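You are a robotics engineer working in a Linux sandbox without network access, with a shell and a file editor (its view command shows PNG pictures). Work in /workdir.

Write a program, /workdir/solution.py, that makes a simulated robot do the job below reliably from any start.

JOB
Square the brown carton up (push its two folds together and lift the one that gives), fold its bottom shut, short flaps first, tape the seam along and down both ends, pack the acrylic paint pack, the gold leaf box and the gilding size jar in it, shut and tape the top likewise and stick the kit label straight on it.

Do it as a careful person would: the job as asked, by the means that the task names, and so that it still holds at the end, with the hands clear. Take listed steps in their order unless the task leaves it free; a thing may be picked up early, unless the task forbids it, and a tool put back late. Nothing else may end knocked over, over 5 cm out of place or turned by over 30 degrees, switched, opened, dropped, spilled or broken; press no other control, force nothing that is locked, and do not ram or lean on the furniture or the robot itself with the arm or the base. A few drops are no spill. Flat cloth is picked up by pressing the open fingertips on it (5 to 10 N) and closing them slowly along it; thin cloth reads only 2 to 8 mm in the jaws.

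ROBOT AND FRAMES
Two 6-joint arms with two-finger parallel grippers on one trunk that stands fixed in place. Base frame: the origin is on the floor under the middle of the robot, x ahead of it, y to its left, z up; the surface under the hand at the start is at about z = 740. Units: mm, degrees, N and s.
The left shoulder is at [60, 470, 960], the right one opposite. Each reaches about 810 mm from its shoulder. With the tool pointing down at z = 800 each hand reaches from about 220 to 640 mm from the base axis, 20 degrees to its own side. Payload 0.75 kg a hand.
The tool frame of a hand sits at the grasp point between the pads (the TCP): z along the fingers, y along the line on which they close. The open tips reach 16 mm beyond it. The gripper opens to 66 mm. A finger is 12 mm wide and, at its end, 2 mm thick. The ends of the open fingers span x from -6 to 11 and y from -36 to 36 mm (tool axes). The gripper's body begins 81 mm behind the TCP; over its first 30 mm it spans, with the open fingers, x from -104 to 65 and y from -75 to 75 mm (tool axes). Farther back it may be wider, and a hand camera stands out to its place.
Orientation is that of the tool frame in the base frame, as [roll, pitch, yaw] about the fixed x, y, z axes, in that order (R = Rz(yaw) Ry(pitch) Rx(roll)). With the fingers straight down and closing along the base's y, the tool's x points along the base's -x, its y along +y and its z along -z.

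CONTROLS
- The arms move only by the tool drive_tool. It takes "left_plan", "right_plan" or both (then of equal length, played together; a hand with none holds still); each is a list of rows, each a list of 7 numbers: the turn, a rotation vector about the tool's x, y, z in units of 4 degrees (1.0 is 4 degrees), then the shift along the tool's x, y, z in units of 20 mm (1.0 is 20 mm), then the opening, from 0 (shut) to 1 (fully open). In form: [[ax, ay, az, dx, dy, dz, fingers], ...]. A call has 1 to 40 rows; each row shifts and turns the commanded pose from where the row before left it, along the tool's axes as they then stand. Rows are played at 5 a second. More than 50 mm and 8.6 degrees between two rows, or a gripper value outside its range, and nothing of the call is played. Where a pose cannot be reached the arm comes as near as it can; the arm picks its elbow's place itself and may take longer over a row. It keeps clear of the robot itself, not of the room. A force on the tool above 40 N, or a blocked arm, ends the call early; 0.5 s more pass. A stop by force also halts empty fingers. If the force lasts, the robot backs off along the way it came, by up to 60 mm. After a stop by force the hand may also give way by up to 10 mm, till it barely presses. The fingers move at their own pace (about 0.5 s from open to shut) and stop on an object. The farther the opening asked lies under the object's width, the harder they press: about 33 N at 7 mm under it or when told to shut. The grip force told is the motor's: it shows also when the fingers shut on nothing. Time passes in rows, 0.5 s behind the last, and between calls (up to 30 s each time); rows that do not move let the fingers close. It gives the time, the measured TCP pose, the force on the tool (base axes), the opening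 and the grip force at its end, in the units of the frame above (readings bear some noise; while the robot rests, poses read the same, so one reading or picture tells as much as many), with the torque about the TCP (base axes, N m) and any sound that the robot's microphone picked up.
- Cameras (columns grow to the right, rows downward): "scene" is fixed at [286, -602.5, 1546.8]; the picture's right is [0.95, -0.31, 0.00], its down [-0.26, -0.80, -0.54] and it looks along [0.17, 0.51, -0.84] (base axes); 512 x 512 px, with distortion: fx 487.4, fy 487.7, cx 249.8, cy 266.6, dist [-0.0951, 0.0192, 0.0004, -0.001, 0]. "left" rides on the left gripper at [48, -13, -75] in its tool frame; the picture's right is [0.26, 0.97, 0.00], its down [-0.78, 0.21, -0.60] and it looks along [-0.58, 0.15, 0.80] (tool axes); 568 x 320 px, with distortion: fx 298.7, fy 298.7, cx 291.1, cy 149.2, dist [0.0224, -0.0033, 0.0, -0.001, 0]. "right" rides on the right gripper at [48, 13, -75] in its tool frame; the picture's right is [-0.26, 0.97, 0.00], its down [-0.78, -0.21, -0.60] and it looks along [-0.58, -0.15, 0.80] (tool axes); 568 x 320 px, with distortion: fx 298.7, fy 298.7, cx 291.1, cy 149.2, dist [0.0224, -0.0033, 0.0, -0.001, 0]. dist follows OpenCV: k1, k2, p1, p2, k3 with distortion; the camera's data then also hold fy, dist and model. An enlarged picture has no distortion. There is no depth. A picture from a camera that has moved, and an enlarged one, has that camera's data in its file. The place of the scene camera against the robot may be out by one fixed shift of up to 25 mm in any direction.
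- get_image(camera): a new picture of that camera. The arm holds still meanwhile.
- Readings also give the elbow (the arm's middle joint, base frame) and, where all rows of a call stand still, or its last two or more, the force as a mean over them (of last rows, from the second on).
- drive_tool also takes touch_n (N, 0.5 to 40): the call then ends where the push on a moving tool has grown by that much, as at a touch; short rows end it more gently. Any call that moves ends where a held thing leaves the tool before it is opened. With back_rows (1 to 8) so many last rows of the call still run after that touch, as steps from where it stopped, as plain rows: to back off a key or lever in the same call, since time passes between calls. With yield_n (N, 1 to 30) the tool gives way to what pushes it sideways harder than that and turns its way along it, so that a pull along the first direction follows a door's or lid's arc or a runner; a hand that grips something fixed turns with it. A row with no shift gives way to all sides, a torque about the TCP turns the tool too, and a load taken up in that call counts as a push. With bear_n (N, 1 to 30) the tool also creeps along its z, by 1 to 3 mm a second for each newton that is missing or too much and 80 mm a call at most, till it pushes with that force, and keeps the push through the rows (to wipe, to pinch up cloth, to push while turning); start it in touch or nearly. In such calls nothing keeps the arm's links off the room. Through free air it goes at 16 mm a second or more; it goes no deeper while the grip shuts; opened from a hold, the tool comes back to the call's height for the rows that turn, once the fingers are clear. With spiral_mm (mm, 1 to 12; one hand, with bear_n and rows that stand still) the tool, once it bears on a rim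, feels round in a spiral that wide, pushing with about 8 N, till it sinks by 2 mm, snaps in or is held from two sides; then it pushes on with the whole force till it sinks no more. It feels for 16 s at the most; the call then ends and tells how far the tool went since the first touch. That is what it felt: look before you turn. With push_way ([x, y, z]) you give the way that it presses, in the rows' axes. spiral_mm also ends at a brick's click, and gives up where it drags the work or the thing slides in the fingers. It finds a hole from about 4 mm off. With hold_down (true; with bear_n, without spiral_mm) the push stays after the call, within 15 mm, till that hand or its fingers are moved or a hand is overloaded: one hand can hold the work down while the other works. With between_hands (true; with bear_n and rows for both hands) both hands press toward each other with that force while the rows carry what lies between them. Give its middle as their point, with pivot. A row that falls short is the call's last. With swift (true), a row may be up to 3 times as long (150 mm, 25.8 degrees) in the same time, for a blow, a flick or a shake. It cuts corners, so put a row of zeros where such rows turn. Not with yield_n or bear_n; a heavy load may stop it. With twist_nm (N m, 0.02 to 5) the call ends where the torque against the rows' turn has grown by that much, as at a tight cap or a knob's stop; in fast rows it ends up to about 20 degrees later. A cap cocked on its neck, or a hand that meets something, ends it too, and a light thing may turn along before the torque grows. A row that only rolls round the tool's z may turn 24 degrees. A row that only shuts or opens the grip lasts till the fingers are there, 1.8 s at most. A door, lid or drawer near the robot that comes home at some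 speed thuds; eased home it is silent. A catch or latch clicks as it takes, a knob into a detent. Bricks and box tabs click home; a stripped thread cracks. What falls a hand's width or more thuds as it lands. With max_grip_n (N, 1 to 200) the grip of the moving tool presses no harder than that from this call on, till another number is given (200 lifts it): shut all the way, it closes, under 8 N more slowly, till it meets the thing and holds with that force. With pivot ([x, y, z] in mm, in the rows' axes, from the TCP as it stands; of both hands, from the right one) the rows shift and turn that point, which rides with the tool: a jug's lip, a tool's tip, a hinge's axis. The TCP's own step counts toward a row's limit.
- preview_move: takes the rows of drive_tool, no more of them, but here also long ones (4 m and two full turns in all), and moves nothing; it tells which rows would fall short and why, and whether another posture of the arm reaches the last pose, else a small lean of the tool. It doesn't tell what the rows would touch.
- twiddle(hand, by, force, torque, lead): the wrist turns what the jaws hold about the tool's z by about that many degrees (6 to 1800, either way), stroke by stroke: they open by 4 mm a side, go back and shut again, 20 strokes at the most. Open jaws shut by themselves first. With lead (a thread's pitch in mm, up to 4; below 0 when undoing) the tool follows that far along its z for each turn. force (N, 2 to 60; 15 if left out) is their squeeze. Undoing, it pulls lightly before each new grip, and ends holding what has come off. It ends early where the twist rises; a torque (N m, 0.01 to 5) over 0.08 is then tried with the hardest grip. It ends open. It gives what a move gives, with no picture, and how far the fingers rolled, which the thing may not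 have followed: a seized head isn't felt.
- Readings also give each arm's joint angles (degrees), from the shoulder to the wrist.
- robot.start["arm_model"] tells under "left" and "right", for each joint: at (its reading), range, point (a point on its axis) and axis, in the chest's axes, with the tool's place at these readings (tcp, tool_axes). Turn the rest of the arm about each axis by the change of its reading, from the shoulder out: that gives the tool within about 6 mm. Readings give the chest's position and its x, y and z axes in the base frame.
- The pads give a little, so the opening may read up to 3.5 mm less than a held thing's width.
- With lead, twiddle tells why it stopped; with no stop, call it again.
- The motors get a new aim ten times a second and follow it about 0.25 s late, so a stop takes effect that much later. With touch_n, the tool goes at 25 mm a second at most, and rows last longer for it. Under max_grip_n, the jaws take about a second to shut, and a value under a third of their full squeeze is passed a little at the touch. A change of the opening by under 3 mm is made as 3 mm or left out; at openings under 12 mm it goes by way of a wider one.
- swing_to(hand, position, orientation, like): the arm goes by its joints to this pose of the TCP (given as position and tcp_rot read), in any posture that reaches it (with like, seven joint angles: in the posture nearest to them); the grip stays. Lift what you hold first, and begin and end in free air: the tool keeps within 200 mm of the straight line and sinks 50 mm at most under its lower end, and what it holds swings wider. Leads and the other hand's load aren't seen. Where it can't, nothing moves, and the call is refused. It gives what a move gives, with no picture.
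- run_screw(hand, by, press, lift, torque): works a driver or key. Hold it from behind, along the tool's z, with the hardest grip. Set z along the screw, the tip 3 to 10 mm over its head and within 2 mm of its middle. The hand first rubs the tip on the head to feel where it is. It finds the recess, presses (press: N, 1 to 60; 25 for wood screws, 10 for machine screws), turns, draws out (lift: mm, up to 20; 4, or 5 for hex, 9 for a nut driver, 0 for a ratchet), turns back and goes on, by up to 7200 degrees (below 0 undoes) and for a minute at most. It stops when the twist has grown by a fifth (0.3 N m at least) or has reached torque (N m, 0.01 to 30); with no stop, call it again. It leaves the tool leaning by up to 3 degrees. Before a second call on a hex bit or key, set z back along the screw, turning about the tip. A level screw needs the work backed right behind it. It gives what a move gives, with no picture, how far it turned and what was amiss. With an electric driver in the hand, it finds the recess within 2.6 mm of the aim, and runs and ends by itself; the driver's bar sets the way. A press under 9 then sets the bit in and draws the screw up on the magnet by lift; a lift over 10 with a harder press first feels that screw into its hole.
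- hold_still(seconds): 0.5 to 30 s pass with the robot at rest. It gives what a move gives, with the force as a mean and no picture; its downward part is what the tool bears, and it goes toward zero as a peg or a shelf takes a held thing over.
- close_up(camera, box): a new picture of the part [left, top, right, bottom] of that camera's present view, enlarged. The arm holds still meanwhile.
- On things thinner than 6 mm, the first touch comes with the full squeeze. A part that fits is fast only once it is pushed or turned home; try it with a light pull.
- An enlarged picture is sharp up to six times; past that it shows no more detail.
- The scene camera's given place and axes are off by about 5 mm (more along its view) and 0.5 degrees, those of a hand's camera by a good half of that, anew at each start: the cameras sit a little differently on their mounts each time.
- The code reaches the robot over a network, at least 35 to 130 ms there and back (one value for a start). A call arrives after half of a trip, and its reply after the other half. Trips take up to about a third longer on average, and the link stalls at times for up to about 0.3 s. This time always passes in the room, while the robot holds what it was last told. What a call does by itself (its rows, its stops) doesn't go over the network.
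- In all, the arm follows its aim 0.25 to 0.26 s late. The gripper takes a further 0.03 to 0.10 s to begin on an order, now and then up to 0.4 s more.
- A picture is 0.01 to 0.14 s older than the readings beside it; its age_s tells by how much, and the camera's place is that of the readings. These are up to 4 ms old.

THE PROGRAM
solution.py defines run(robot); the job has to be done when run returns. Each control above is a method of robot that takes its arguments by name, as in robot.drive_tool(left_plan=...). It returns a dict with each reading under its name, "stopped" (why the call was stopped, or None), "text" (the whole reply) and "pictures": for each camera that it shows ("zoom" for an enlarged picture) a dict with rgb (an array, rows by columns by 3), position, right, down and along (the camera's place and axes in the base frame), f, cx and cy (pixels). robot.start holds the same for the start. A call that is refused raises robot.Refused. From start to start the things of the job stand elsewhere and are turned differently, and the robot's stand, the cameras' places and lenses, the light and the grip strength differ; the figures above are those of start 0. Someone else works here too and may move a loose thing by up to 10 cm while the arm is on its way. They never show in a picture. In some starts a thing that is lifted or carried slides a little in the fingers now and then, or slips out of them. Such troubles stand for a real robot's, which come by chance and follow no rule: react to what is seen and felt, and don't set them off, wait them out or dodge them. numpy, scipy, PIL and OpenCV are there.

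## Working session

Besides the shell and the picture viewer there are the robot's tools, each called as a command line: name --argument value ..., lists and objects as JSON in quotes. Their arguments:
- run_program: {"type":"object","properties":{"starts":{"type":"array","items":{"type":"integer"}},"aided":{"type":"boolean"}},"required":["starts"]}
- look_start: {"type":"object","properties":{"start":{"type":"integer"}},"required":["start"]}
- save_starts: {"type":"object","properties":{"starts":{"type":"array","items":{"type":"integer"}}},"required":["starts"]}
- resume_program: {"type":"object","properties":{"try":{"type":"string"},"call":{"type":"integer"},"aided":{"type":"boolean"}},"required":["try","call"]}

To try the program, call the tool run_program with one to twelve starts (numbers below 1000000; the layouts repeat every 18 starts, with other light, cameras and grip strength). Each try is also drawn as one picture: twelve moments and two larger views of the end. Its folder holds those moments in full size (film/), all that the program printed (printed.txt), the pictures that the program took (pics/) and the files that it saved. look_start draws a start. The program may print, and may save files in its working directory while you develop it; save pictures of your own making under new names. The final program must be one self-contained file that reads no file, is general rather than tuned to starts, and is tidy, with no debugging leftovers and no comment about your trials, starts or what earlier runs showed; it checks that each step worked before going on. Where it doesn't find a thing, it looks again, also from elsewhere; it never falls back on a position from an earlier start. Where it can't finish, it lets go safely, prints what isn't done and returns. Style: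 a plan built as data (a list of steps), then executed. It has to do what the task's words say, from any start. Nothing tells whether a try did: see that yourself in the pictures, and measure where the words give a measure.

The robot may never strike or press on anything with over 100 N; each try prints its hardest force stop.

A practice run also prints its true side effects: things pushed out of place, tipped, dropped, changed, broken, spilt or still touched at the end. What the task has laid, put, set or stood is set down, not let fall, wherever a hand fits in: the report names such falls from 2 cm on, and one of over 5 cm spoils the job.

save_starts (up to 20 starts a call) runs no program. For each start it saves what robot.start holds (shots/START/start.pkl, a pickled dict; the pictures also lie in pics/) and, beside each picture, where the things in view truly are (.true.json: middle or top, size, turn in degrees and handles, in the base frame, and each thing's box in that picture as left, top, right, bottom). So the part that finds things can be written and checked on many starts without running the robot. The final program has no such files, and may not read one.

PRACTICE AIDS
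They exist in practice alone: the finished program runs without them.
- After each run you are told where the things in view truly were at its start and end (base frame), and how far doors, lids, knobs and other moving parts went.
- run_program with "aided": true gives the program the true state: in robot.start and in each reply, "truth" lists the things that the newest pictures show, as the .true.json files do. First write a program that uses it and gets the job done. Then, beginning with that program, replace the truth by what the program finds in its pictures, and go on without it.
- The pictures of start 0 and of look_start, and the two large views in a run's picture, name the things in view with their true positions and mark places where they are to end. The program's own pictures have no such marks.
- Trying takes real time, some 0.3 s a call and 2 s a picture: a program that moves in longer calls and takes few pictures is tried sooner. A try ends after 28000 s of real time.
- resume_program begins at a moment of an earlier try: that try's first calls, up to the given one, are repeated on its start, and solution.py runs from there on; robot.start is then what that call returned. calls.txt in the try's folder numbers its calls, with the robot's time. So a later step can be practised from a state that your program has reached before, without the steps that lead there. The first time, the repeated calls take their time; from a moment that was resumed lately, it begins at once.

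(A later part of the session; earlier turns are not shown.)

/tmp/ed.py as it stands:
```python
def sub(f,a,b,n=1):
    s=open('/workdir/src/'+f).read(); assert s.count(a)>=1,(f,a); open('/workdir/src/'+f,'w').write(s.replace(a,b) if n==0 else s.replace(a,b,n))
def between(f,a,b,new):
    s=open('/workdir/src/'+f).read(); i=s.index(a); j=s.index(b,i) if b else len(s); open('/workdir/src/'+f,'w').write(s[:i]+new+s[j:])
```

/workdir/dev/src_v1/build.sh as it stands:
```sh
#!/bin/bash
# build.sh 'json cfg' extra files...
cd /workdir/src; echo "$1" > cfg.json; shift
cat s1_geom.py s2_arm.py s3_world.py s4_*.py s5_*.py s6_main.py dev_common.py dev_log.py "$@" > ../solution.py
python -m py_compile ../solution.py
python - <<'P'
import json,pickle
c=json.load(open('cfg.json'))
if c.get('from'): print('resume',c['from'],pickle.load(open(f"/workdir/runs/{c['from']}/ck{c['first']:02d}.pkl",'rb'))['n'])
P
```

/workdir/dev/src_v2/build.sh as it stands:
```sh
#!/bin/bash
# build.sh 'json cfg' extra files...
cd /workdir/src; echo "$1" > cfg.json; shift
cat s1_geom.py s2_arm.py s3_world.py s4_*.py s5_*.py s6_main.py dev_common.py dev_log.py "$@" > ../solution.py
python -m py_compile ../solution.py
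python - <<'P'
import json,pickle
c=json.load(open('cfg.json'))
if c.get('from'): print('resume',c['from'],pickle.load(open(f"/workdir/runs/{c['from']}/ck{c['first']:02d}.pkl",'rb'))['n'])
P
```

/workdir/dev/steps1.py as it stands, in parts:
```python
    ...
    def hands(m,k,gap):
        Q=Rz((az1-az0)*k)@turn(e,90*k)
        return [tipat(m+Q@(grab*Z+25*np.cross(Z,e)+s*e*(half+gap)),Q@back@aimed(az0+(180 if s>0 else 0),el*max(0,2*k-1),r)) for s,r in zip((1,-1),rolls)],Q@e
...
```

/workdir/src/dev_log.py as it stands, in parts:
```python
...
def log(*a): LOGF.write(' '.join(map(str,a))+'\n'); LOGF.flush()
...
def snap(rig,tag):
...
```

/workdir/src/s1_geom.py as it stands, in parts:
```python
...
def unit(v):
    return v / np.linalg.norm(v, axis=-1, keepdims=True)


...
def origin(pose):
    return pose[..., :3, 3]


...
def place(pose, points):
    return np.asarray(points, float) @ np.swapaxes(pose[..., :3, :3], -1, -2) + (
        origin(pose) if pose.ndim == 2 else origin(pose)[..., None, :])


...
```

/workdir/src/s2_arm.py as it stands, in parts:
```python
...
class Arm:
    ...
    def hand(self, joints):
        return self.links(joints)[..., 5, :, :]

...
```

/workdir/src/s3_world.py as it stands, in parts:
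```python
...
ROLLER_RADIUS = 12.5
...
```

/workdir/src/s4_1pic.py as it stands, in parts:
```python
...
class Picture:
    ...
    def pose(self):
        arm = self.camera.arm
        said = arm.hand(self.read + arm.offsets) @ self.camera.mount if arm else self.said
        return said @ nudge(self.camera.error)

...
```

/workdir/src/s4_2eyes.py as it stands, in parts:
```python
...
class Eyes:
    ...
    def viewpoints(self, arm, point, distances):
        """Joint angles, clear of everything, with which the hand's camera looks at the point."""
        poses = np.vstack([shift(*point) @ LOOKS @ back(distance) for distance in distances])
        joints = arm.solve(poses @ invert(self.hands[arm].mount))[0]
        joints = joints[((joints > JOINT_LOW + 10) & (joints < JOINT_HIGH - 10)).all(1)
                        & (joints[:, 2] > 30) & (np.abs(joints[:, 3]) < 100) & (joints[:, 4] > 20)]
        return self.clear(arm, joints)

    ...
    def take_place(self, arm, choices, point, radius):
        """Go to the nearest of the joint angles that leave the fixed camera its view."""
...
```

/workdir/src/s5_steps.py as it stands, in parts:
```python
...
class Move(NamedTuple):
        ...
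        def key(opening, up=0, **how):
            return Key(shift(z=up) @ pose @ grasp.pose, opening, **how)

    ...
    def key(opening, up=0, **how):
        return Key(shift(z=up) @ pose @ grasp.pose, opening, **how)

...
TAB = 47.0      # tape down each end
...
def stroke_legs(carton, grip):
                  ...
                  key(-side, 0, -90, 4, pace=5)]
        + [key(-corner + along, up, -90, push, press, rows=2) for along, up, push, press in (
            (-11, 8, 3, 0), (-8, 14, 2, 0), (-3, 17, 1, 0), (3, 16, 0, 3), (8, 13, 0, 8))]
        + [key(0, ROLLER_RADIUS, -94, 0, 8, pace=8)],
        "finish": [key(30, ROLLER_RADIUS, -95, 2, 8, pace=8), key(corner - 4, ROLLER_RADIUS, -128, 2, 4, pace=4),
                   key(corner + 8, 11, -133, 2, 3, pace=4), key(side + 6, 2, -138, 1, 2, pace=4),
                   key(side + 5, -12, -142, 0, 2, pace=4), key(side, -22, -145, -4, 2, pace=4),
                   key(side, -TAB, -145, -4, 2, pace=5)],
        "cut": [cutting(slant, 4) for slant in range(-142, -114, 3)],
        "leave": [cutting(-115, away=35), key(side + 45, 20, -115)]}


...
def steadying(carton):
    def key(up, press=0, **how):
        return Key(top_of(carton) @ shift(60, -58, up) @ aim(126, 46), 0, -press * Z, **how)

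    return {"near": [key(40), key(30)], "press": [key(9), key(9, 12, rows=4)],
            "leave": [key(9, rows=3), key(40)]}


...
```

View /workdir/v/a.jpg

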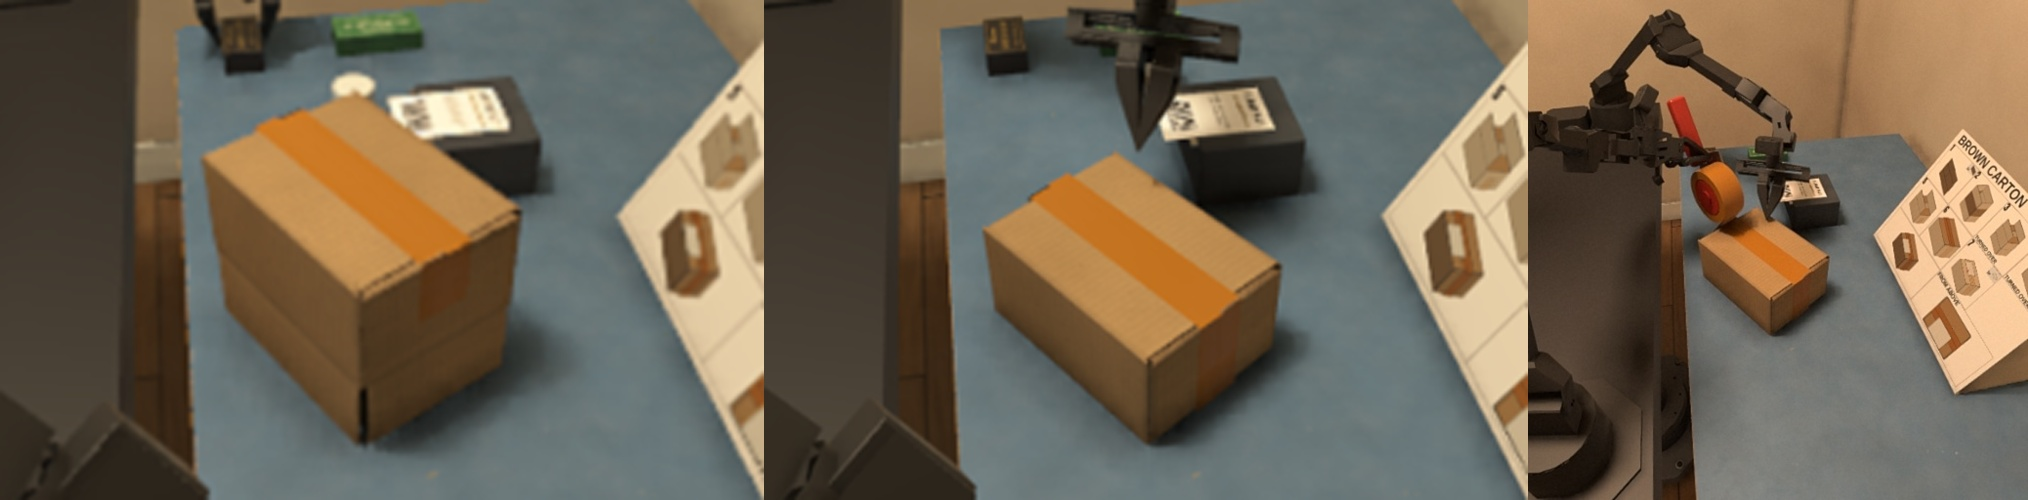

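```bash
cd /workdir/runs; sed -n 16,30p 055_start13/log.txt | cut -c1-130; echo; sed -n 84,98p 055_start13/log.txt | cut -c1-130; echo; head -10 069_start36/log.txt | cut -c1-130; python - <<'E'
import cv2,glob,numpy as np
f=sorted(glob.glob('068_start36/pics/*.png'))[-2:]
b,a=[cv2.imread(x) for x in f]; h=a.shape[0]
ims=[a[int(h*.1):int(h*.75),int(h*.2):int(h*.85)],b[30:250,170:440]]
ims=[cv2.resize(i,(int(i.shape[1]*400/i.shape[0]),400),interpolation=cv2.INTER_CUBIC) for i in ims]
cv2.imwrite('/workdir/v/a.jpg',np.hstack(ims))
E
grep -n "start\": \|\"finish\"\|\"near\": \[key(-side" -A3 055_start13/solution.py | head -30
```

```text
       true up [ 375.8 -131.8  867. ] az 117.4 tilt 1 sh 88 fl [90. 90. 89. 90.] [ 0. -0. -3.  0.]
       was  up [ 370.6 -134.4  865.5] az 120.1 tilt 0 sh 90 fl [90. 90. 90. 90.] [ 0.  0.  1. -0.]
== 6 tape the bottom (call 90, t 262)
    96 lift     r [ 395 -536  835] e[-0.   3.6 -1.5] r0.5 F[  0   0 -11] w21.8
      heard: rip, rip, rip, rip
      heard: rip
   105 start    r [ 404 -139 1108] e[-2.1 -0.1  1.6] r0.7 F[ 0 -7  0] w21.8
   113 press    l [401 -52 926] e[ 0.9 -0.2  1.4] r0.3 F[-1  0  7] w0.0
      heard: rip, rip, rip, rip
      heard: rip, rip
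   115 finish   r [282  94 997] e[-2.7 -1.8 -1.3] r2.5 F[-1  2  0] w21.8
      heard: snap
   116 cut      r [ 313   32 1041] e[-4.7 -0.7 -2. ] r2.5 F[ 0 15 -3] w21.8
       true up [ 376.2 -131.5  865.5] az 118.8 tilt 0 sh 88 fl [90. 90. 90. 90.] [ 1. -0. -1.  0.]
   127 down     r [ 396 -541  749] e[ 1.  -1.6  0.4] r0.5 F[-3  1  2] w21.8

       true up [ 385.6 -131.7  793.2] az 122.6 tilt 0 sh 92 fl [85. 90. 83. 89.] [ 0. 90.  0.  0.]
       was  up [ 375.  -130.1  794. ] az 119.5 tilt 0 sh 92 fl [90. 90. 90. 90.] [90. 90. 90. 90.]
== 14 tape the top (call 278, t 768)
   285 lift     r [ 393 -538  835] e[-2.3  1.4 -1.6] r0.5 F[  1  -1 -10] w21.8
      heard: rip, rip, rip, rip
      heard: rip
   293 start    r [ 413 -138 1035] e[-2.7 -1.6 -0.5] r0.2 F[-4 -6  0] w21.8
   301 press    l [401 -49 852] e[-1.   0.9 -1.2] r0.4 F[-5  6  8] w0.0
      heard: rip, rip, rip, rip
      heard: rip, rip
   303 finish   r [263  84 928] e[-10.6  -2.6   1.2] r0.8 F[-3  2  1] w21.8
      heard: snap
   304 cut      r [303  25 970] e[-9.2 -1.1 -1.5] r1.4 F[-1 13 -8] w22.0
       true up [ 382.9 -127.2  791.4] az 122.7 tilt 0 sh 92 fl [90. 90. 90. 90.] [ 0. 90.  0.  0.]
   315 down     r [ 395 -540  750] e[-0.1 -0.3  1.6] r0.2 F[-4 -1  2] w21.8

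== 6 tape the bottom (call 231, t 0, real 68)
     232 confirm True [102/139 d0.9 n1 p2] tape gun [ 459.4 -556. ] 35 err [0.3 1. ] 0.4
     239 confirm True [76/105 d1.3 n1 p2] tape gun [ 459.4 -556. ] 35 err [0.3 1. ] 0.4
   244 lift     r [ 445 -587  823] e[-3.4 -1.  -4.8] r0.9 F[ -1   1 -10] w21.8
   252 seat     r [ 367 -278 1059] e[ 2.   0.1 -2.8] r0.4 F[-1  2 -3] w21.8
   253 round    r [ 488 -275 1033] e[ 2.  -3.2 -4. ] r0.6 F[-7 -3 -6] w21.8
      heard: rip, rip, rip
      heard: rip
   256 start    r [ 406 -130 1105] e[ 1.2 -2.5  3.5] r0.3 F[-3 -7 -1] w21.8
   257 away     l [337 -76 974] e[-0.8  0.2 -2. ] r0.5 F[ 0  0 -5] w62.2
1326:        "near": [key(-side - 45, -TAB + 30, -85), key(-side - 20, -TAB, -85)],
1327:        "start": [key(-side, -TAB, -85, pace=6), key(-side, -TAB, -85, 4, rows=3),
1328-                  key(-side, 0, -90, 4, pace=5)]
1329-        + [key(-corner + along, up, -90, push, press, rows=2) for along, up, push, press in (
1330-            (-11, 8, 3, 0), (-8, 14, 2, 0), (-3, 17, 1, 0), (3, 16, 0, 3), (8, 13, 0, 8))]
--
1332:        "finish": [key(30, ROLLER_RADIUS, -95, 0, 8, pace=8),
1333-                   key(corner - 4, ROLLER_RADIUS, -133, 0, 8, pace=4)]
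1334-        + [rounding(1, angle, -135 - angle / 9) for angle in range(0, 91, 15)]
1335-        + [key(side, -TAB, -145, -4, pace=5)],
--
1402:    job.play("finish", stroke)
1403-    job.play("cut", stroke)
1404-    job.play("leave", stroke)
1405-    job.play("leave", steady)
```

View /workdir/v/a.jpg

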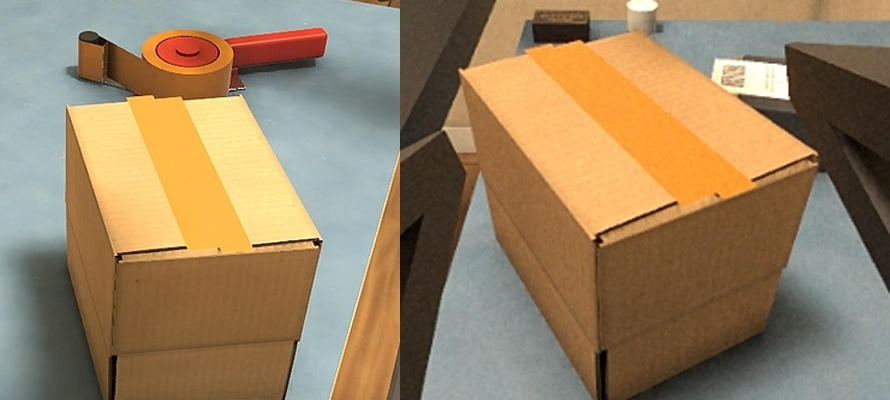

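```bash
cd /workdir/src; export OMP_NUM_THREADS=1 OPENBLAS_NUM_THREADS=1; cat > /tmp/e.py <<'E'
exec(open('/tmp/ed.py').read())
between('s5_steps.py','        "start": [key(-side, -TAB','        "cut": [','''        "start": [key(-side, -TAB, -85, pace=6), key(-side + 7, -TAB, -85, 4, rows=4),
                  key(-side + 7, -4, -90, 4, pace=5)]
        + [key(-corner + along, up, -90, push, press, rows=2) for along, up, push, press in (
            (-5, 8, 3, 0), (-3, 14, 2, 0), (1, 17, 1, 0), (6, 16, 0, 3), (11, 13, 0, 8))]
        + [key(0, ROLLER_RADIUS, -94, 0, 8, pace=8)],
        "finish": [key(30, ROLLER_RADIUS, -95, 2, 8, pace=8), key(corner - 4, ROLLER_RADIUS, -130, 2, 4, pace=4),
                   key(corner + 8, 11, -136, 2, 3, pace=4), key(side + 6, 2, -142, 1, 2, pace=4),
                   key(side + 4, -8, -146, 0, 2, pace=4), key(side - 7, -14, -150, -4, 2, pace=3),
                   key(side - 7, -TAB, -150, -4, 2, pace=5)],
''')
sub('s5_steps.py','range(-142, -114, 3)','range(-148, -114, 3)')
E
python /tmp/e.py; cat > /tmp/x1.py <<'E'
def experiment(job):
    c=job.scene.carton; ims=[]
    for arm in job.rig.arms:
        end=place(c.pose,(arm.side*108,0,35)); out=arm.side*c.pose[:3,0]
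        J=job.eyes.viewpoints(arm,end,(200,250,300)); cam=origin(arm.hand(J)@job.eyes.hands[arm].mount)
        J=J[np.argsort(-(unit(cam-end)@out))[:6]]
        job.eyes.take_place(arm,J,end,10); ims.append(job.eyes.snap(job.eyes.hands[arm]).shot['rgb'][...,::-1])
    cv2.imwrite('ends.jpg',np.hstack(ims))
E
./build.sh '{"rec":1,"from":"068_start36","first":6,"upto":7,"setbacks":0,"snap":["finish","start"],"split":["finish","start"],"chunk":3,"watch":["red tape gun"],"zoom":[180,100,400,320],"mute":["in","shut","near","open","lift","seat","round","away","press","down","leave"]}' /tmp/x1.py
```

```text
resume 068_start36 231
```

resume_program --try "068_start36" --call 231 --aided true

```text
start 36: the program ran to its end; ended at 681 s after 66 calls; force stops 0; side effects: none; picture: runs/070_start36/film.png
truly, at the start (base frame, mm): brown carton middle [408.0, -153.0, 742.0], turned -72.0 degrees; acrylic paint pack middle [326.0, 235.0, 754.0], turned -7.0 degrees; brown carton inside top [366.0, -167.0, 818.0], turned -72.0 degrees; gold leaf box middle [314.0, 109.0, 756.0], turned 82.0 degrees; gilding size jar middle [406.0, 82.0, 760.0], turned -163.0 degrees; kit label middle [539.0, 113.0, 815.0], turned -102.0 degrees; brown carton left bottom flap middle [318.0, -151.0, 748.0], turned to 0.0 degrees (shut 90.0, open 0.0); brown carton front bottom flap middle [324.0, -181.0, 742.0], turned to 0.0 degrees (shut 90.0, open 0.0); brown carton left wall middle [399.0, -125.0, 748.0], turned to 2.0 degrees (shut 90.0, open 0.0); brown carton left top flap middle [480.0, -98.0, 748.0], turned to 0.0 degrees (shut 90.0, open 0.0); brown carton front top flap middle [493.0, -126.0, 742.0], turned to 0.0 degrees (shut 90.0, open 0.0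); brown carton back bottom flap middle [370.0, -323.0, 751.0], turned to 0.0 degrees (shut 90.0, open 0.0); brown carton back wall middle [455.0, -296.0, 751.0], turned to 178.0 degrees (shut 90.0, open 0.0); brown carton back top flap middle [539.0, -268.0, 751.0], turned to 0.0 degrees (shut 90.0, open 0.0); label feeder middle [564.0, 108.0, 777.0], turned -102.0 degrees
truly, at the end (base frame, mm): brown carton middle [309.0, -154.0, 866.0], turned -59.0 degrees; acrylic paint pack middle [326.0, 235.0, 754.0], turned -7.0 degrees; brown carton inside top [374.0, -114.0, 911.0], turned -59.0 degrees; gold leaf box middle [287.0, 386.0, 756.0], turned 180.0 degrees; gilding size jar middle [413.0, 411.0, 761.0], turned -163.0 degrees; kit label middle [539.0, 113.0, 815.0], turned -102.0 degrees; brown carton right bottom flap middle [413.0, -175.0, 913.0], turned to 90.0 degrees (shut 90.0, open 0.0); brown carton right wall middle [431.0, -209.0, 866.0], turned to 87.4 degrees (shut 90.0, open 0.0); brown carton left wall middle [321.0, -25.0, 866.0], turned to 87.4 degrees (shut 90.0, open 0.0); brown carton left bottom flap middle [339.0, -59.0, 913.0], turned to 90.0 degrees (shut 90.0, open 0.0); brown carton back bottom flap middle [411.0, -100.0, 917.0], turned to 90.3 degrees (shut 90.0, open 0.0); brown carton front bottom flap middle [341.0, -134.0, 917.0], turned to 90.3 degrees (shut 90.0, open 0.0); brown carton left top flap middle [321.0, -25.0, 782.0], turned to -0.0 degrees (shut 90.0, open 0.0); brown carton right top flap middle [431.0, -209.0, 782.0], turned to 0.0 degrees (shut 90.0, open 0.0); brown carton back wall middle [444.0, -80.0, 866.0], turned to 92.6 degrees (shut 90.0, open 0.0); brown carton back top flap middle [443.0, -80.0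, 778.0], turned to 0.8 degrees (shut 90.0, open 0.0)
truly, parts that move: brown carton left bottom flap turns from 90 (shut) to 0 (open) degrees: 0 at the start, 0 to 90 on the way, 90 at the end; brown carton front bottom flap turns from 90 (shut) to 0 (open) degrees: 0 at the start, 0 to 90.3 on the way, 90.3 at the end; brown carton left wall turns from 90 (shut) to 0 (open) degrees: 2 at the start, 2 to 87.5 on the way, 87.4 at the end; brown carton left top flap turns from 90 (shut) to 0 (open) degrees: 0 at the start, 0 to 0 on the way, -0 at the end; brown carton front top flap turns from 90 (shut) to 0 (open) degrees: 0 at the start, -3.6 to 0.3 on the way, 0.3 at the end; brown carton back bottom flap turns from 90 (shut) to 0 (open) degrees: 0 at the start, 0 to 90.3 on the way, 90.3 at the end; brown carton back wall turns from 90 (shut) to 0 (open) degrees: 178 at the start, 92.5 to 178 on the way, 92.6 at the end; brown carton back top flap turns from 90 (shut) to 0 (open) degrees: 0 at the start, 0 to 3.9 on the way, 0.8 at the end
```

```bash
cd /workdir/runs; cut -c1-150 070*/log.txt | tail -n +4; cp 070*/ends.jpg ../v/a.jpg
```

```text
   256 start    r [ 468 -238 1080] e[ 1.  -0.3 -2. ] r0.8 F[  3  -5 -12] w22.3
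       true [[461.0, -261.0, 1052.0], 3.0, 93]
       in hand [ 33.7 -18.4   0.9]
   258 start    r [ 462 -229 1105] e[-1.2  1.2  1. ] r0.6 F[ -1  -2 -10] w21.8
       true [[455.0, -250.0, 1075.0], 28.0, 94]
       in hand [ 34.3 -16.5   2.9]
      heard: rip, rip, rip
   260 start    r [ 406 -130 1103] e[ 1.6 -2.3  2.1] r0.6 F[-4 -8  1] w21.8
       true [[401.0, -153.0, 1076.0], -29.0, 93]
       in hand [ 33.2 -17.2   2. ]
      heard: rip, rip, rip, rip
   271 finish   r [ 282   82 1069] e[-6.8  4.5 -1. ] r2.2 F[ -2 -18  -8] w21.8
       true [[281.0, 48.0, 1059.0], -61.0, 90]
       in hand [ 33.6 -15.6   0.8]
   273 finish   r [ 274  103 1016] e[-1.4  0.3 -0.7] r1.0 F[-1  9 -1] w22.6
       true [[272.0, 66.0, 1013.0], -62.0, 90]
       in hand [ 35.6 -14.2   0.8]
   275 finish   r [275 103 987] e[-0.3  0.5  2.9] r1.1 F[-2  4  0] w22.4
       true [[273.0, 66.0, 983.0], -62.0, 90]
       in hand [ 36.  -14.    0.6]
      heard: snap
   277 cut      r [ 314   39 1040] e[ 3.  -0.2  2.8] r1.1 F[ 0 16 -1] w22.4
     286 find None [324/375 d0.7 n32 p3] up [ 375.7 -117.9  866.5] az 120.5 tilt 0 sh 88 fl [90. 90. 90. 90.] [ 1.  1.  1. -0.]
             true up [ 376.  -118.8  866.4] az 121.0 tilt 0 sh 87 fl [90. 90. 90. 90.] [ 1. -0.  0.  0.]
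end 297 real 179
```

View /workdir/v/a.jpg

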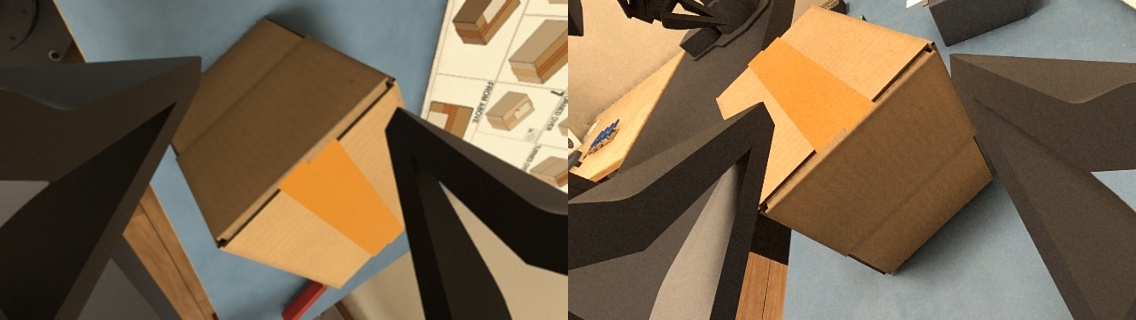

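```bash
cd /workdir/runs; python - <<'E'
import cv2,glob,numpy as np
def tone(i):
    f=np.log(cv2.GaussianBlur(i.astype(np.float32),(0,0),1)+6); w=f[...,2]-f[...,0]
    return cv2.applyColorMap(np.clip((w-.5)*200,0,255).astype(np.uint8),cv2.COLORMAP_TURBO)
a=cv2.imread('070_start36/ends.jpg'); b=cv2.imread('055_start13/film/06_416s.png')[60:380,160:480]
cv2.imwrite('/workdir/v/a.jpg',np.hstack([tone(a),tone(b)]))
E
ls 05[0-5]*/ | grep -i "jpg" | tr '\n' ' ' | cut -c1-1500; cat ../dev/tape0.py | head -60
```

```text
snap_0017_items.jpg snap_0026_carton.jpg snap_0046_carton.jpg snap_0054_carton.jpg snap_0066_carton.jpg snap_0078_carton.jpg snap_0108_carton.jpg snap_0149_carton.jpg snap_0169_items.jpg snap_0170_fail.jpg snap_0124_start.jpg snap_0126_start.jpg snap_0128_start.jpg snap_0130_start.jpg snap_0132_start.jpg snap_0134_start.jpg snap_0136_start.jpg snap_0138_start.jpg snap_0140_start.jpg snap_0142_start.jpg snap_0144_start.jpg snap_0150_fail.jpg snap_0065_carton.jpg snap_0066_fail.jpg snap_0058_carton.jpg snap_0070_carton.jpg snap_0097_carton.jpg snap_0104_fail.jpg snap_0077_press.jpg snap_0080_shut.jpg snap_0082_fold.jpg snap_0084_leave.jpg snap_0089_shut.jpg snap_0091_fold.jpg snap_0093_leave.jpg snap_0098_catch.jpg snap_0100_leave.jpg snap_0102_press.jpg snap_0103_carton.jpg snap_0056_carton.jpg snap_0067_carton.jpg snap_0090_carton.jpg snap_0117_cut.jpg snap_0130_carton.jpg snap_0149_items.jpg snap_0164_items.jpg snap_0178_items.jpg snap_0189_carton.jpg snap_0200_carton.jpg snap_0213_carton.jpg snap_0224_carton.jpg snap_0238_carton.jpg snap_0248_carton.jpg snap_0278_carton.jpg snap_0305_cut.jpg snap_0318_carton.jpg 
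def stroke_way(d=40,fe=4,ft=8):
    """(s, z, gun angle, force along s, force down)"""
    r=12.5; h=108.5; arc=lambda c,ts,a,f:[(c+r*math.sin(math.radians(t)),r*math.cos(math.radians(t)),a,-f*math.sin(math.radians(t)),f*math.cos(math.radians(t))) for t in ts]
    W=[(-h-r-k,-d,-85,f,0) for k,f in((28,0),(18,0),(10,0),(4,0),(0,0),(0,fe/2),(0,fe),(0,fe))]
    W+=[(-h-r,z,-85+5*(-1-z/d),fe,0) for z in np.arange(-d+5,0,5)]+arc(-h,range(-90,1,15),-90,fe)
    W+=[(s,r,-90-5*(s+h)/140,0,ft) for s in np.arange(-h+8,32,8)]
    W+=[(s,r,-95-40*(s-30)/78,0,ft) for s in np.arange(34,h,4)]
    W+=[(s,z,-135-10*i/6,fs,fz) for i,(s,z,_,fs,fz) in enumerate(arc(h,range(0,91,15),0,fe))]
    W+=[(h+r,z,-145,-fe,0) for z in np.arange(-5,-d-6,-5)]
    return np.array(W)
seen=set()
def news(b):
    for t in b.last['truth']:
        if t['name'] not in seen and 'carton' not in t['name'] or 'tape' in t['name'] and 'gun' not in t['name']: seen.add(t['name']); print('NEW',t)

def heard(b): return [l for l in b.last['text'].split('\n') if l.startswith('heard')]
def roll_on(b,T,W,Q,cuts,grip=GRIP):
    h='right'; F=[T.R@A(fs,0,-fz) for *_,fs,fz in W]
    for i,j in zip(cuts,cuts[1:]):
        r=run_q(b,h,Q[i:j],F[i:j]); c=true_carton(r['truth']); p,R=b.true(h); Rg=R@grip[1].T
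        print(j,'want',W[j-1],'roller',T.R.T@(p+Rg@(ROLLER-grip[0])-T.at(0,0,3.5)),'F',T.R.T@r['right_force'],heard(b),'carton',T.R.T@(c['mid']-T.m),'%.1f'%(top_of(c).az-T.az),c['bot'][[0,2]]); news(b)
```

View /workdir/v/a.jpg

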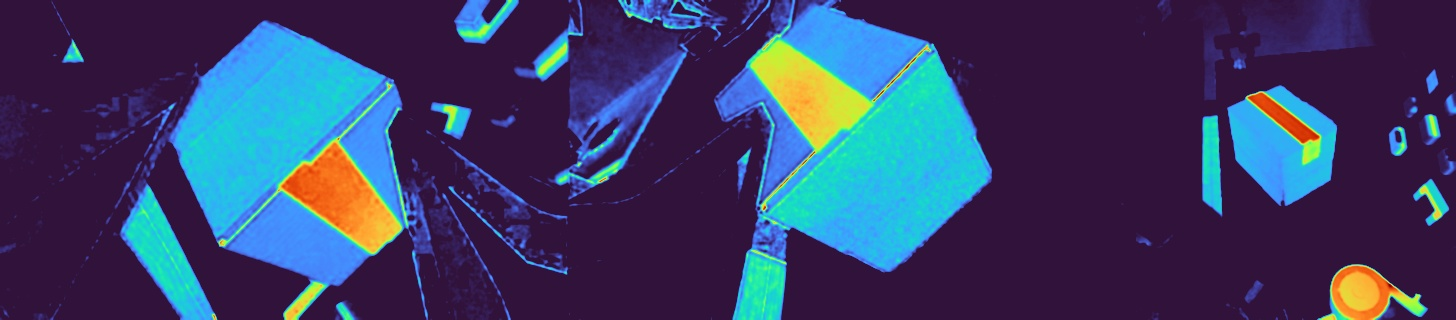

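```bash
cd /workdir/runs; grep -l "rip" */printed.txt | tr '\n' ' '; for r in $(grep -l "heard" */printed.txt | tail -3); do echo $r; grep "want\|rip\|snap" $r | cut -c1-210 | head -24; done
```

```text
003_start0/printed.txt 021_start13/printed.txt 043_start13/printed.txt 044_start13/printed.txt 043_start13/printed.txt
   want [-121.  -40.  -85.    0.    0.] roller [-126.3   -1.1  -41.6] F [-6.1 -8.7 -5.3] None
   want [-121.  -40.  -85.    4.    0.] roller [-123.    -0.2  -41.2] F [-5.6 -4.7 -5.4] None
   want [-121.    -5.   -89.4    4.     0. ] roller [-122.7    1.1   -8.1] F [ -5.8  -0.5 -10.1] None
   want [-108.5   12.5  -90.    -0.     4. ] roller [-113.2    0.3   10. ] F [-5.8 -9.  -3.7] None
   want [-44.5  12.5 -92.3   0.    8. ] roller [-47.8   1.4  12.1] F [-3.9 -7.9  0.4] None
   want [  3.5  12.5 -94.    0.    8. ] roller [ 0.9  1.9 12.1] F [-2.8 -8.7  2.6] None
left_gripper_width: 36.5
left_grip_force: 1.5
right_gripper_width: 21.8
right_grip_force: 33.9
heard: rip
044_start13/printed.txt
['stopped', 'text', 'time', 'left_position', 'left_tcp_rot', 'left_force', 'left_wrist_torque', 'left_gripper_width', 'left_grip_force', 'left_joint angles', 'left_elbow', 'right_position', 'right_tcp_rot', 'ri
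12 want [  62.    12.5 -111.4    0.     8. ] roller [57.8  1.3 14.1] F [-4.6  5.4  1.7] ['heard: rip, rip'] carton [0.1 4.8 0.1] 0.0 [90.3 90.3]
23 want [ 106.    12.5 -134.     0.     8. ] roller [111.5   4.    8.5] F [-2.9  4.9 -3.7] ['heard: rip'] carton [0.1 4.8 0.1] 0.0 [90.3 90.3]
30 want [ 121.    0. -145.   -4.    0.] roller [115.1   7.4  -3.4] F [-4.4  6.4 -3.4] [] carton [0.  4.7 0.1] 0.0 [90.3 90.3]
34 want [ 121.  -20. -145.   -4.    0.] roller [115.2   7.8 -21.4] F [ 4.2 -1.4  0.7] ['heard: rip'] carton [0.1 4.7 0.1] 0.1 [90.3 90.3]
39 want [ 121.  -45. -145.   -4.    0.] roller [115.3   7.7 -45.5] F [4.8 0.4 0. ] ['heard: rip'] carton [-0.2  4.5  0.2] 0.2 [90.3 90.3]
43 want [ 121.  -45. -133.   -4.    0.] roller [114.4   7.7 -48.2] F [11.3 -8.4 -5.6] [] carton [-0.3  4.4  0.2] 0.3 [90.3 90.3]
45 want [ 122.7  -45.  -127.    -4.     0. ] roller [116.1   7.8 -48.9] F [ 9.8 -6.5 -5.3] ['heard: snap'] carton [-0.3  4.4  0.3] 0.3 [90.3 90.3]
47 want [ 125.3  -45.  -121.    -4.     0. ] roller [117.9   6.7 -48.2] F [10.1 -7.8 -5.4] [] carton [-0.4  4.5  0.2] 0.3 [90.3 90.3]
49 want [ 127.7  -45.  -115.    -4.     0. ] roller [120.6   5.3 -45.9] F [10.  -7.7 -3.6] [] carton [-0.4  4.5  0.2] 0.3 [90.3 90.3]
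51 want [ 129.8  -45.  -109.    -4.     0. ] roller [124.7   4.  -43.3] F [ 9.6 -7.9 -1.2] [] carton [-0.4  4.5  0.2] 0.3 [90.3 90.3]
54 want [ 141.8  -51.  -109.     0.     0. ] roller [139.7   5.5 -54.3] F [-5.8  7.7 -3.8] [] carton [-0.4  4.5  0.2] 0.3 [90.3 90.3]
58 want [ 165.8  -63.  -109.     0.     0. ] roller [162.9   6.8 -66.5] F [-6.3  7.  -3.2] [] carton [-0.4  4.5  0.2] 0.3 [90.2 90.3]
62 want [ 189.8  -75.  -109.     0.     0. ] roller [186.9   6.6 -78.8] F [-7.   6.6 -3.5] [] carton [-0.4  4.5  0.3] 0.3 [90.2 90.3]
```

```bash
cd /workdir/src; export OMP_NUM_THREADS=1 OPENBLAS_NUM_THREADS=1; cat > /tmp/e.py <<'E'
exec(open('/tmp/ed.py').read())
between('s5_steps.py','        "start": [key(-side, -TAB','        "cut": [','''        "start": [key(-side, -TAB, -85, pace=6), key(-side + 16, -TAB, -85, 8, rows=6),
                  key(-side + 16, -6, -90, 8, pace=4)]
        + [key(-corner + along, up, -90, push, press, rows=2) for along, up, push, press in (
            (0, 8, 3, 0), (1, 14, 2, 0), (3, 17, 1, 0), (6, 16, 0, 3), (11, 13, 0, 8))]
        + [key(0, ROLLER_RADIUS, -94, 0, 8, pace=8)],
        "finish": [key(30, ROLLER_RADIUS, -95, 2, 8, pace=8), key(corner - 4, ROLLER_RADIUS, -130, 2, 4, pace=4),
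                   key(corner + 8, 11, -136, 2, 3, pace=4), key(side + 6, 2, -142, 1, 2, pace=4),
                   key(side + 4, -8, -146, 0, 2, pace=4), key(side - 14, -14, -155, -8, 2, pace=3),
                   key(side - 14, -TAB, -155, -8, 2, pace=4)],
''')
E
python /tmp/e.py; cat >> /tmp/x1.py <<'E'
    f=np.log(cv2.GaussianBlur(np.hstack(ims).astype(np.float32),(0,0),1)+6)
    cv2.imwrite('ends.jpg',cv2.resize(np.vstack([np.hstack(ims),cv2.applyColorMap(np.clip((f[...,2]-f[...,0]-.5)*200,0,255).astype(np.uint8),cv2.COLORMAP_TURBO)]),None,fx=.7,fy=.7))
E
./build.sh '{"rec":1,"from":"068_start36","first":6,"upto":7,"setbacks":0,"snap":["finish","start"],"split":["finish","start"],"chunk":3,"watch":["red tape gun"],"zoom":[180,100,400,320],"mute":["in","shut","near","open","lift","seat","round","away","press","down","leave"]}' /tmp/x1.py
```

```text
resume 068_start36 231
```

resume_program --try "068_start36" --call 231 --aided true

```text
start 36: the program ran to its end; ended at 687 s after 71 calls; force stops 0; side effects: none; picture: runs/071_start36/film.png
truly, at the start (base frame, mm): brown carton middle [408.0, -153.0, 742.0], turned -72.0 degrees; acrylic paint pack middle [326.0, 235.0, 754.0], turned -7.0 degrees; brown carton inside top [366.0, -167.0, 818.0], turned -72.0 degrees; gold leaf box middle [314.0, 109.0, 756.0], turned 82.0 degrees; gilding size jar middle [406.0, 82.0, 760.0], turned -163.0 degrees; kit label middle [539.0, 113.0, 815.0], turned -102.0 degrees; brown carton left bottom flap middle [318.0, -151.0, 748.0], turned to 0.0 degrees (shut 90.0, open 0.0); brown carton front bottom flap middle [324.0, -181.0, 742.0], turned to 0.0 degrees (shut 90.0, open 0.0); brown carton left wall middle [399.0, -125.0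, 748.0], turned to 2.0 degrees (shut 90.0, open 0.0); brown carton left top flap middle [480.0, -98.0, 748.0], turned to 0.0 degrees (shut 90.0, open 0.0); brown carton front top flap middle [493.0, -126.0, 742.0], turned to 0.0 degrees (shut 90.0, open 0.0); brown carton back bottom flap middle [370.0, -323.0, 751.0], turned to 0.0 degrees (shut 90.0, open 0.0); brown carton back wall middle [455.0, -296.0, 751.0], turned to 178.0 degrees (shut 90.0, open 0.0); brown carton back top flap middle [539.0, -268.0, 751.0], turned to 0.0 degrees (shut 90.0, open 0.0); label feeder middle [564.0, 108.0, 777.0], turned -102.0 degrees
truly, at the end (base frame, mm): brown carton middle [341.0, -167.0, 866.0], turned -47.0 degrees; acrylic paint pack middle [326.0, 235.0, 754.0], turned -7.0 degrees; brown carton inside top [397.0, -115.0, 911.0], turned -47.0 degrees; gold leaf box middle [287.0, 386.0, 756.0], turned 180.0 degrees; gilding size jar middle [413.0, 411.0, 761.0], turned -163.0 degrees; kit label middle [539.0, 113.0, 815.0], turned -102.0 degrees; brown carton right bottom flap middle [447.0, -167.0, 913.0], turned to 90.0 degrees (shut 90.0, open 0.0); brown carton right wall middle [472.0, -196.0, 866.0], turned to 87.4 degrees (shut 90.0, open 0.0); brown carton left bottom flap middle [351.0, -68.0, 913.0], turned to 90.0 degrees (shut 90.0, open 0.0); brown carton left wall middle [327.0, -39.0, 866.0], turned to 87.4 degrees (shut 90.0, open 0.0); brown carton back bottom flap middle [430.0, -94.0, 917.0], turned to 90.3 degrees (shut 90.0, open 0.0); brown carton front bottom flap middle [369.0, -141.0, 917.0], turned to 90.2 degrees (shut 90.0, open 0.0); brown carton right top flap middle [471.0, -196.0, 782.0], turned to 0.0 degrees (shut 90.0, open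 0.0); brown carton back wall middle [458.0, -68.0, 866.0], turned to 92.6 degrees (shut 90.0, open 0.0); brown carton left top flap middle [327.0, -39.0, 782.0], turned to -0.0 degrees (shut 90.0, open 0.0); brown carton front top flap middle [340.0, -167.0, 778.0], turned to -1.1 degrees (shut 90.0, open 0.0)
truly, parts that move: brown carton left bottom flap turns from 90 (shut) to 0 (open) degrees: 0 at the start, 0 to 90 on the way, 90 at the end; brown carton front bottom flap turns from 90 (shut) to 0 (open) degrees: 0 at the start, 0 to 90.3 on the way, 90.2 at the end; brown carton left wall turns from 90 (shut) to 0 (open) degrees: 2 at the start, 2 to 87.5 on the way, 87.4 at the end; brown carton left top flap turns from 90 (shut) to 0 (open) degrees: 0 at the start, 0 to 0 on the way, -0 at the end; brown carton front top flap turns from 90 (shut) to 0 (open) degrees: 0 at the start, -3.6 to 0 on the way, -1.1 at the end; brown carton back bottom flap turns from 90 (shut) to 0 (open) degrees: 0 at the start, 0 to 90.3 on the way, 90.3 at the end; brown carton back wall turns from 90 (shut) to 0 (open) degrees: 178 at the start, 92.5 to 178 on the way, 92.6 at the end; brown carton back top flap turns from 90 (shut) to 0 (open) degrees: 0 at the start, -0.6 to 4 on the way, -0.6 at the end
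```

```bash
cd /workdir/runs; cut -c1-150 071*/log.txt | tail -n +4; cp 071*/ends.jpg ../v/a.jpg
```

```text
      heard: rip, rip
   258 start    r [ 460 -228 1077] e[-3.4  2.8 -3.8] r1.9 F[ 3 -2 -8] w23.8
       true [[452.0, -253.0, 1048.0], -40.0, 92]
       in hand [ 34.2 -21.3  -0.1]
   260 start    r [ 461 -230 1105] e[-0.4 -1.2  0.7] r0.7 F[ 1 -2 -9] w21.8
       true [[454.0, -252.0, 1072.0], 23.0, 96]
       in hand [ 37.3 -17.3   3.6]
      heard: rip, rip
   262 start    r [ 408 -131 1103] e[ 3.1 -3.2  1.5] r0.9 F[-1 -6  0] w22.1
       true [[399.0, -154.0, 1074.0], -65.0, 90]
       in hand [ 35.9 -15.7   0.3]
      heard: rip, rip, rip, rip
   273 finish   r [ 283   80 1070] e[-6.3  2.4  0.1] r2.4 F[ -1 -19  -8] w21.8
       true [[279.0, 45.0, 1060.0], -64.0, 89]
       in hand [ 34.8 -15.6  -1.3]
   275 finish   r [ 279   99 1006] e[ 5.1 -5.   1.2] r1.5 F[-3 -2 -2] w22.9
       true [[273.0, 62.0, 1005.0], -67.0, 90]
       in hand [ 37.1 -12.3  -2.4]
   277 finish   r [281  99 975] e[ 6.7 -5.1  2.2] r1.5 F[-2 -4 -2] w23.0
       true [[274.0, 62.0, 973.0], -68.0, 90]
       in hand [ 37.2 -11.9  -3. ]
   279 cut      r [ 321   33 1037] e[10.  -5.7  0.1] r2.1 F[ 3 15 -4] w22.9
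      heard: snap
     291 find None [375/435 d0.6 n32 p3] up [ 398.6 -118.1  866.5] az 132.2 tilt 0 sh 88 fl [90. 90. 90. 90.] [-1.  1. -0.  0.]
             true up [ 399.2 -119.3  866.4] az 132.6 tilt 0 sh 87 fl [90. 90. 90. 90.] [-1. -0. -1.  0.]
end 302 real 179
```

View /workdir/v/a.jpg

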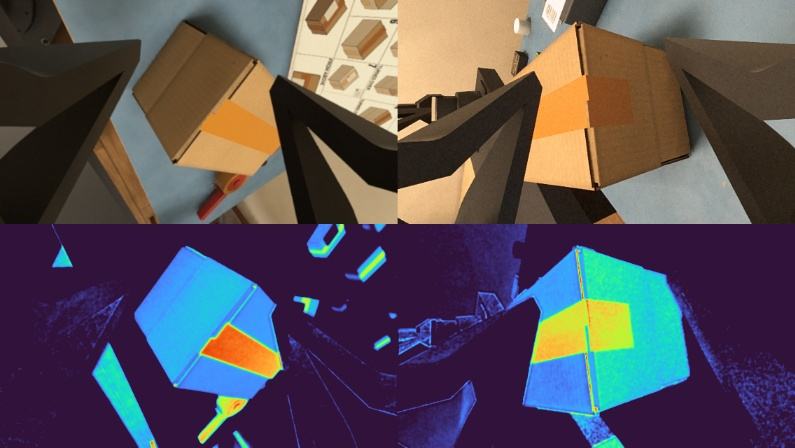

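```bash
cd /workdir/src; export OMP_NUM_THREADS=1 OPENBLAS_NUM_THREADS=1; cat > /tmp/e.py <<'E'
exec(open('/tmp/ed.py').read())
sub('s5_steps.py','key(9, 12, rows=4)]','key(9, 26, rows=5)]')
sub('s5_steps.py','''key(side - 14, -14, -155, -8, 2, pace=3),
                   key(side - 14, -TAB, -155, -8, 2, pace=4)],''','''key(side - 10, -14, -155, -7, 2, pace=3),
                   key(side - 10, -TAB, -155, -7, 2, pace=4)],''')
E
python /tmp/e.py; 
./build.sh '{"rec":1,"from":"068_start36","first":6,"upto":7,"setbacks":0,"snap":["finish","cut"],"split":["finish"],"chunk":2,"watch":["red tape gun","brown carton left wall"],"zoom":[180,100,400,320],"mute":["in","shut","near","open","lift","seat","round","away","down","leave"]}' /tmp/x1.py
```

```text
resume 068_start36 231
```

resume_program --try "068_start36" --call 231 --aided true

```text
start 36: the program crashed; ended at 616 s after 38 calls; force stops 0; side effects: kit carton back bottom is still touched; kit gun is still touched; picture: runs/072_start36/film.png
truly, at the start (base frame, mm): brown carton middle [408.0, -153.0, 742.0], turned -72.0 degrees; acrylic paint pack middle [326.0, 235.0, 754.0], turned -7.0 degrees; brown carton inside top [366.0, -167.0, 818.0], turned -72.0 degrees; gold leaf box middle [314.0, 109.0, 756.0], turned 82.0 degrees; gilding size jar middle [406.0, 82.0, 760.0], turned -163.0 degrees; kit label middle [539.0, 113.0, 815.0], turned -102.0 degrees; brown carton left bottom flap middle [318.0, -151.0, 748.0], turned to 0.0 degrees (shut 90.0, open 0.0); brown carton front bottom flap middle [324.0, -181.0, 742.0], turned to 0.0 degrees (shut 90.0, open 0.0); brown carton left wall middle [399.0, -125.0, 748.0], turned to 2.0 degrees (shut 90.0, open 0.0);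 brown carton left top flap middle [480.0, -98.0, 748.0], turned to 0.0 degrees (shut 90.0, open 0.0); brown carton front top flap middle [493.0, -126.0, 742.0], turned to 0.0 degrees (shut 90.0, open 0.0); brown carton back bottom flap middle [370.0, -323.0, 751.0], turned to 0.0 degrees (shut 90.0, open 0.0); brown carton back wall middle [455.0, -296.0, 751.0], turned to 178.0 degrees (shut 90.0, open 0.0); brown carton back top flap middle [539.0, -268.0, 751.0], turned to 0.0 degrees (shut 90.0, open 0.0); label feeder middle [564.0, 108.0, 777.0], turned -102.0 degrees
truly, at the end (base frame, mm): brown carton middle [308.0, -153.0, 866.0], turned -59.0 degrees; acrylic paint pack middle [326.0, 235.0, 754.0], turned -7.0 degrees; brown carton inside top [374.0, -114.0, 911.0], turned -59.0 degrees; gold leaf box middle [287.0, 386.0, 756.0], turned 180.0 degrees; gilding size jar middle [413.0, 411.0, 761.0], turned -163.0 degrees; kit label middle [539.0, 113.0, 815.0], turned -102.0 degrees; red tape gun middle [293.0, 25.0, 1067.0], turned -61.0 degrees; brown carton left bottom flap middle [339.0, -58.0, 913.0], turned to 90.0 degrees (shut 90.0, open 0.0); brown carton back bottom flap middle [410.0, -99.0, 917.0], turned to 90.3 degrees (shut 90.0, open 0.0); brown carton back wall middle [443.0, -80.0, 866.0], turned to 92.6 degrees (shut 90.0, open 0.0); brown carton left wall middle [321.0, -25.0, 866.0], turned to 87.4 degrees (shut 90.0, open 0.0); brown carton front bottom flap middle [341.0, -133.0, 917.0], turned to 90.3 degrees (shut 90.0, open 0.0); brown carton back top flap middle [443.0, -80.0, 778.0], turned to 0.5 degrees (shut 90.0, open 0.0); brown carton left top flap middle [321.0, -25.0, 782.0], turned to -0.0 degrees (shut 90.0, open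 0.0); brown carton right wall middle [430.0, -208.0, 866.0], turned to 87.4 degrees (shut 90.0, open 0.0); label feeder middle [564.0, 108.0, 777.0], turned -102.0 degrees
truly, parts that move: brown carton left bottom flap turns from 90 (shut) to 0 (open) degrees: 0 at the start, 0 to 90 on the way, 90 at the end; brown carton front bottom flap turns from 90 (shut) to 0 (open) degrees: 0 at the start, 0 to 90.3 on the way, 90.3 at the end; brown carton left wall turns from 90 (shut) to 0 (open) degrees: 2 at the start, 2 to 87.5 on the way, 87.4 at the end; brown carton left top flap turns from 90 (shut) to 0 (open) degrees: 0 at the start, 0 to 0 on the way, -0 at the end; brown carton front top flap turns from 90 (shut) to 0 (open) degrees: 0 at the start, -3.6 to 0.3 on the way, 0.3 at the end; brown carton back bottom flap turns from 90 (shut) to 0 (open) degrees: 0 at the start, 0 to 90.3 on the way, 90.3 at the end; brown carton back wall turns from 90 (shut) to 0 (open) degrees: 178 at the start, 92.5 to 178 on the way, 92.6 at the end; brown carton back top flap turns from 90 (shut) to 0 (open) degrees: 0 at the start, 0 to 3.9 on the way, 0.5 at the end
Traceback (most recent call last):
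  File "solution.py", line 2669, in run
    for step in work_through(job,plan): print('Not done:',step.name)
                ~~~~~~~~~~~~^^^^^^^^^^
  File "solution.py", line 2452, in work_through
    step.do(job)
    ~~~~~~~^^^^^
  File "solution.py", line 2661, in do
    def do(job): log(f'== {i} {step.name} (call {NCALL[0]}, t {LAST.get("time",0):.0f}, real {time.time()-T0:.0f})'); step.do(job)
                                                                                                                      ~~~~~~~^^^^^
  File "solution.py", line 2183, in tape_seam
    job.play("finish", stroke)
    ~~~~~~~~^^^^^^^^^^^^^^^^^^
  File "solution.py", line 1444, in play
    self.rig.play(*(track[name] for track in tracks), **options)
    ~~~~~~~~~~~~~^^^^^^^^^^^^^^^^^^^^^^^^^^^^^^^^^^^^^^^^^^^^^^^
  File "solution.py", line 2562, in play
    play(self,*(l._replace(stretches=l.stretches[i:i+k]) for l in legs),**o)
    ~~~~^^^^^^^^^^^^^^^^^^^^^^^^^^^^^^^^^^^^^^^^^^^^^^^^^^^^^^^^^^^^^^^^^^^^
  File "solution.py", line 2567, in play
    if legs[0].name in CFG.get('snap',[]) : snap(self,legs[0].name)
                                            ~~~~^^^^^^^^^^^^^^^^^^^
  File "solution.py", line 2575, in snap
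    log('       true',*([[t['centre'],t['yaw'],t['tilt']] for t in r['truth'] if t['name'] in CFG['watch']] if 'watch' in CFG else [show(c) if c else None]))
                                      ~^^^^^^^
KeyError: 'yaw'

During handling of the above exception, another exception occurred:

Traceback (most recent call last):
  File "solution.py", line 2674, in run
    log(traceback.format_exc(limit=-4)); snap(job.rig,'fail')
                                         ~~~~^^^^^^^^^^^^^^^^
  File "solution.py", line 2575, in snap
    log('       true',*([[t['centre'],t['yaw'],t['tilt']] for t in r['truth'] if t['name'] in CFG['watch']] if 'watch' in CFG else [show(c) if c else None]))
                                      ~^^^^^^^
KeyError: 'yaw'
```

```bash
cd /workdir/runs; cut -c1-150 072*/log.txt | tail -n +4; cp 072*/ends.jpg ../v/a.jpg
```

```text
      heard: rip, rip, rip, rip, rip
      heard: rip
   259 start    r [ 409 -130 1106] e[ 4.1 -2.6  5.3] r0.8 F[-3 -7  0] w21.8
   265 press    l [395 -41 925] e[-1.3 -1.5 -0.9] r0.5 F[-4  6 15] w0.0
      heard: rip, rip, rip, rip
      heard: rip
   267 finish   r [ 296   60 1083] e[-6.7  6.1  2.2] r2.0 F[ -2 -14  -6] w21.8
Traceback (most recent call last):
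  File "solution.py", line 1444, in play
    self.rig.play(*(track[name] for track in tracks), **options)
    ~~~~~~~~~~~~~^^^^^^^^^^^^^^^^^^^^^^^^^^^^^^^^^^^^^^^^^^^^^^^
  File "solution.py", line 2562, in play
    play(self,*(l._replace(stretches=l.stretches[i:i+k]) for l in legs),**o)
    ~~~~^^^^^^^^^^^^^^^^^^^^^^^^^^^^^^^^^^^^^^^^^^^^^^^^^^^^^^^^^^^^^^^^^^^^
  File "solution.py", line 2567, in play
    if legs[0].name in CFG.get('snap',[]) : snap(self,legs[0].name)
                                            ~~~~^^^^^^^^^^^^^^^^^^^
  File "solution.py", line 2575, in snap
    log('       true',*([[t['centre'],t['yaw'],t['tilt']] for t in r['truth'] if t['name'] in CFG['watch']] if 'watch' in CFG else [show(c) if c else 
                                      ~^^^^^^^
KeyError: 'yaw'
cp: cannot stat '072*/ends.jpg': No such file or directory
```

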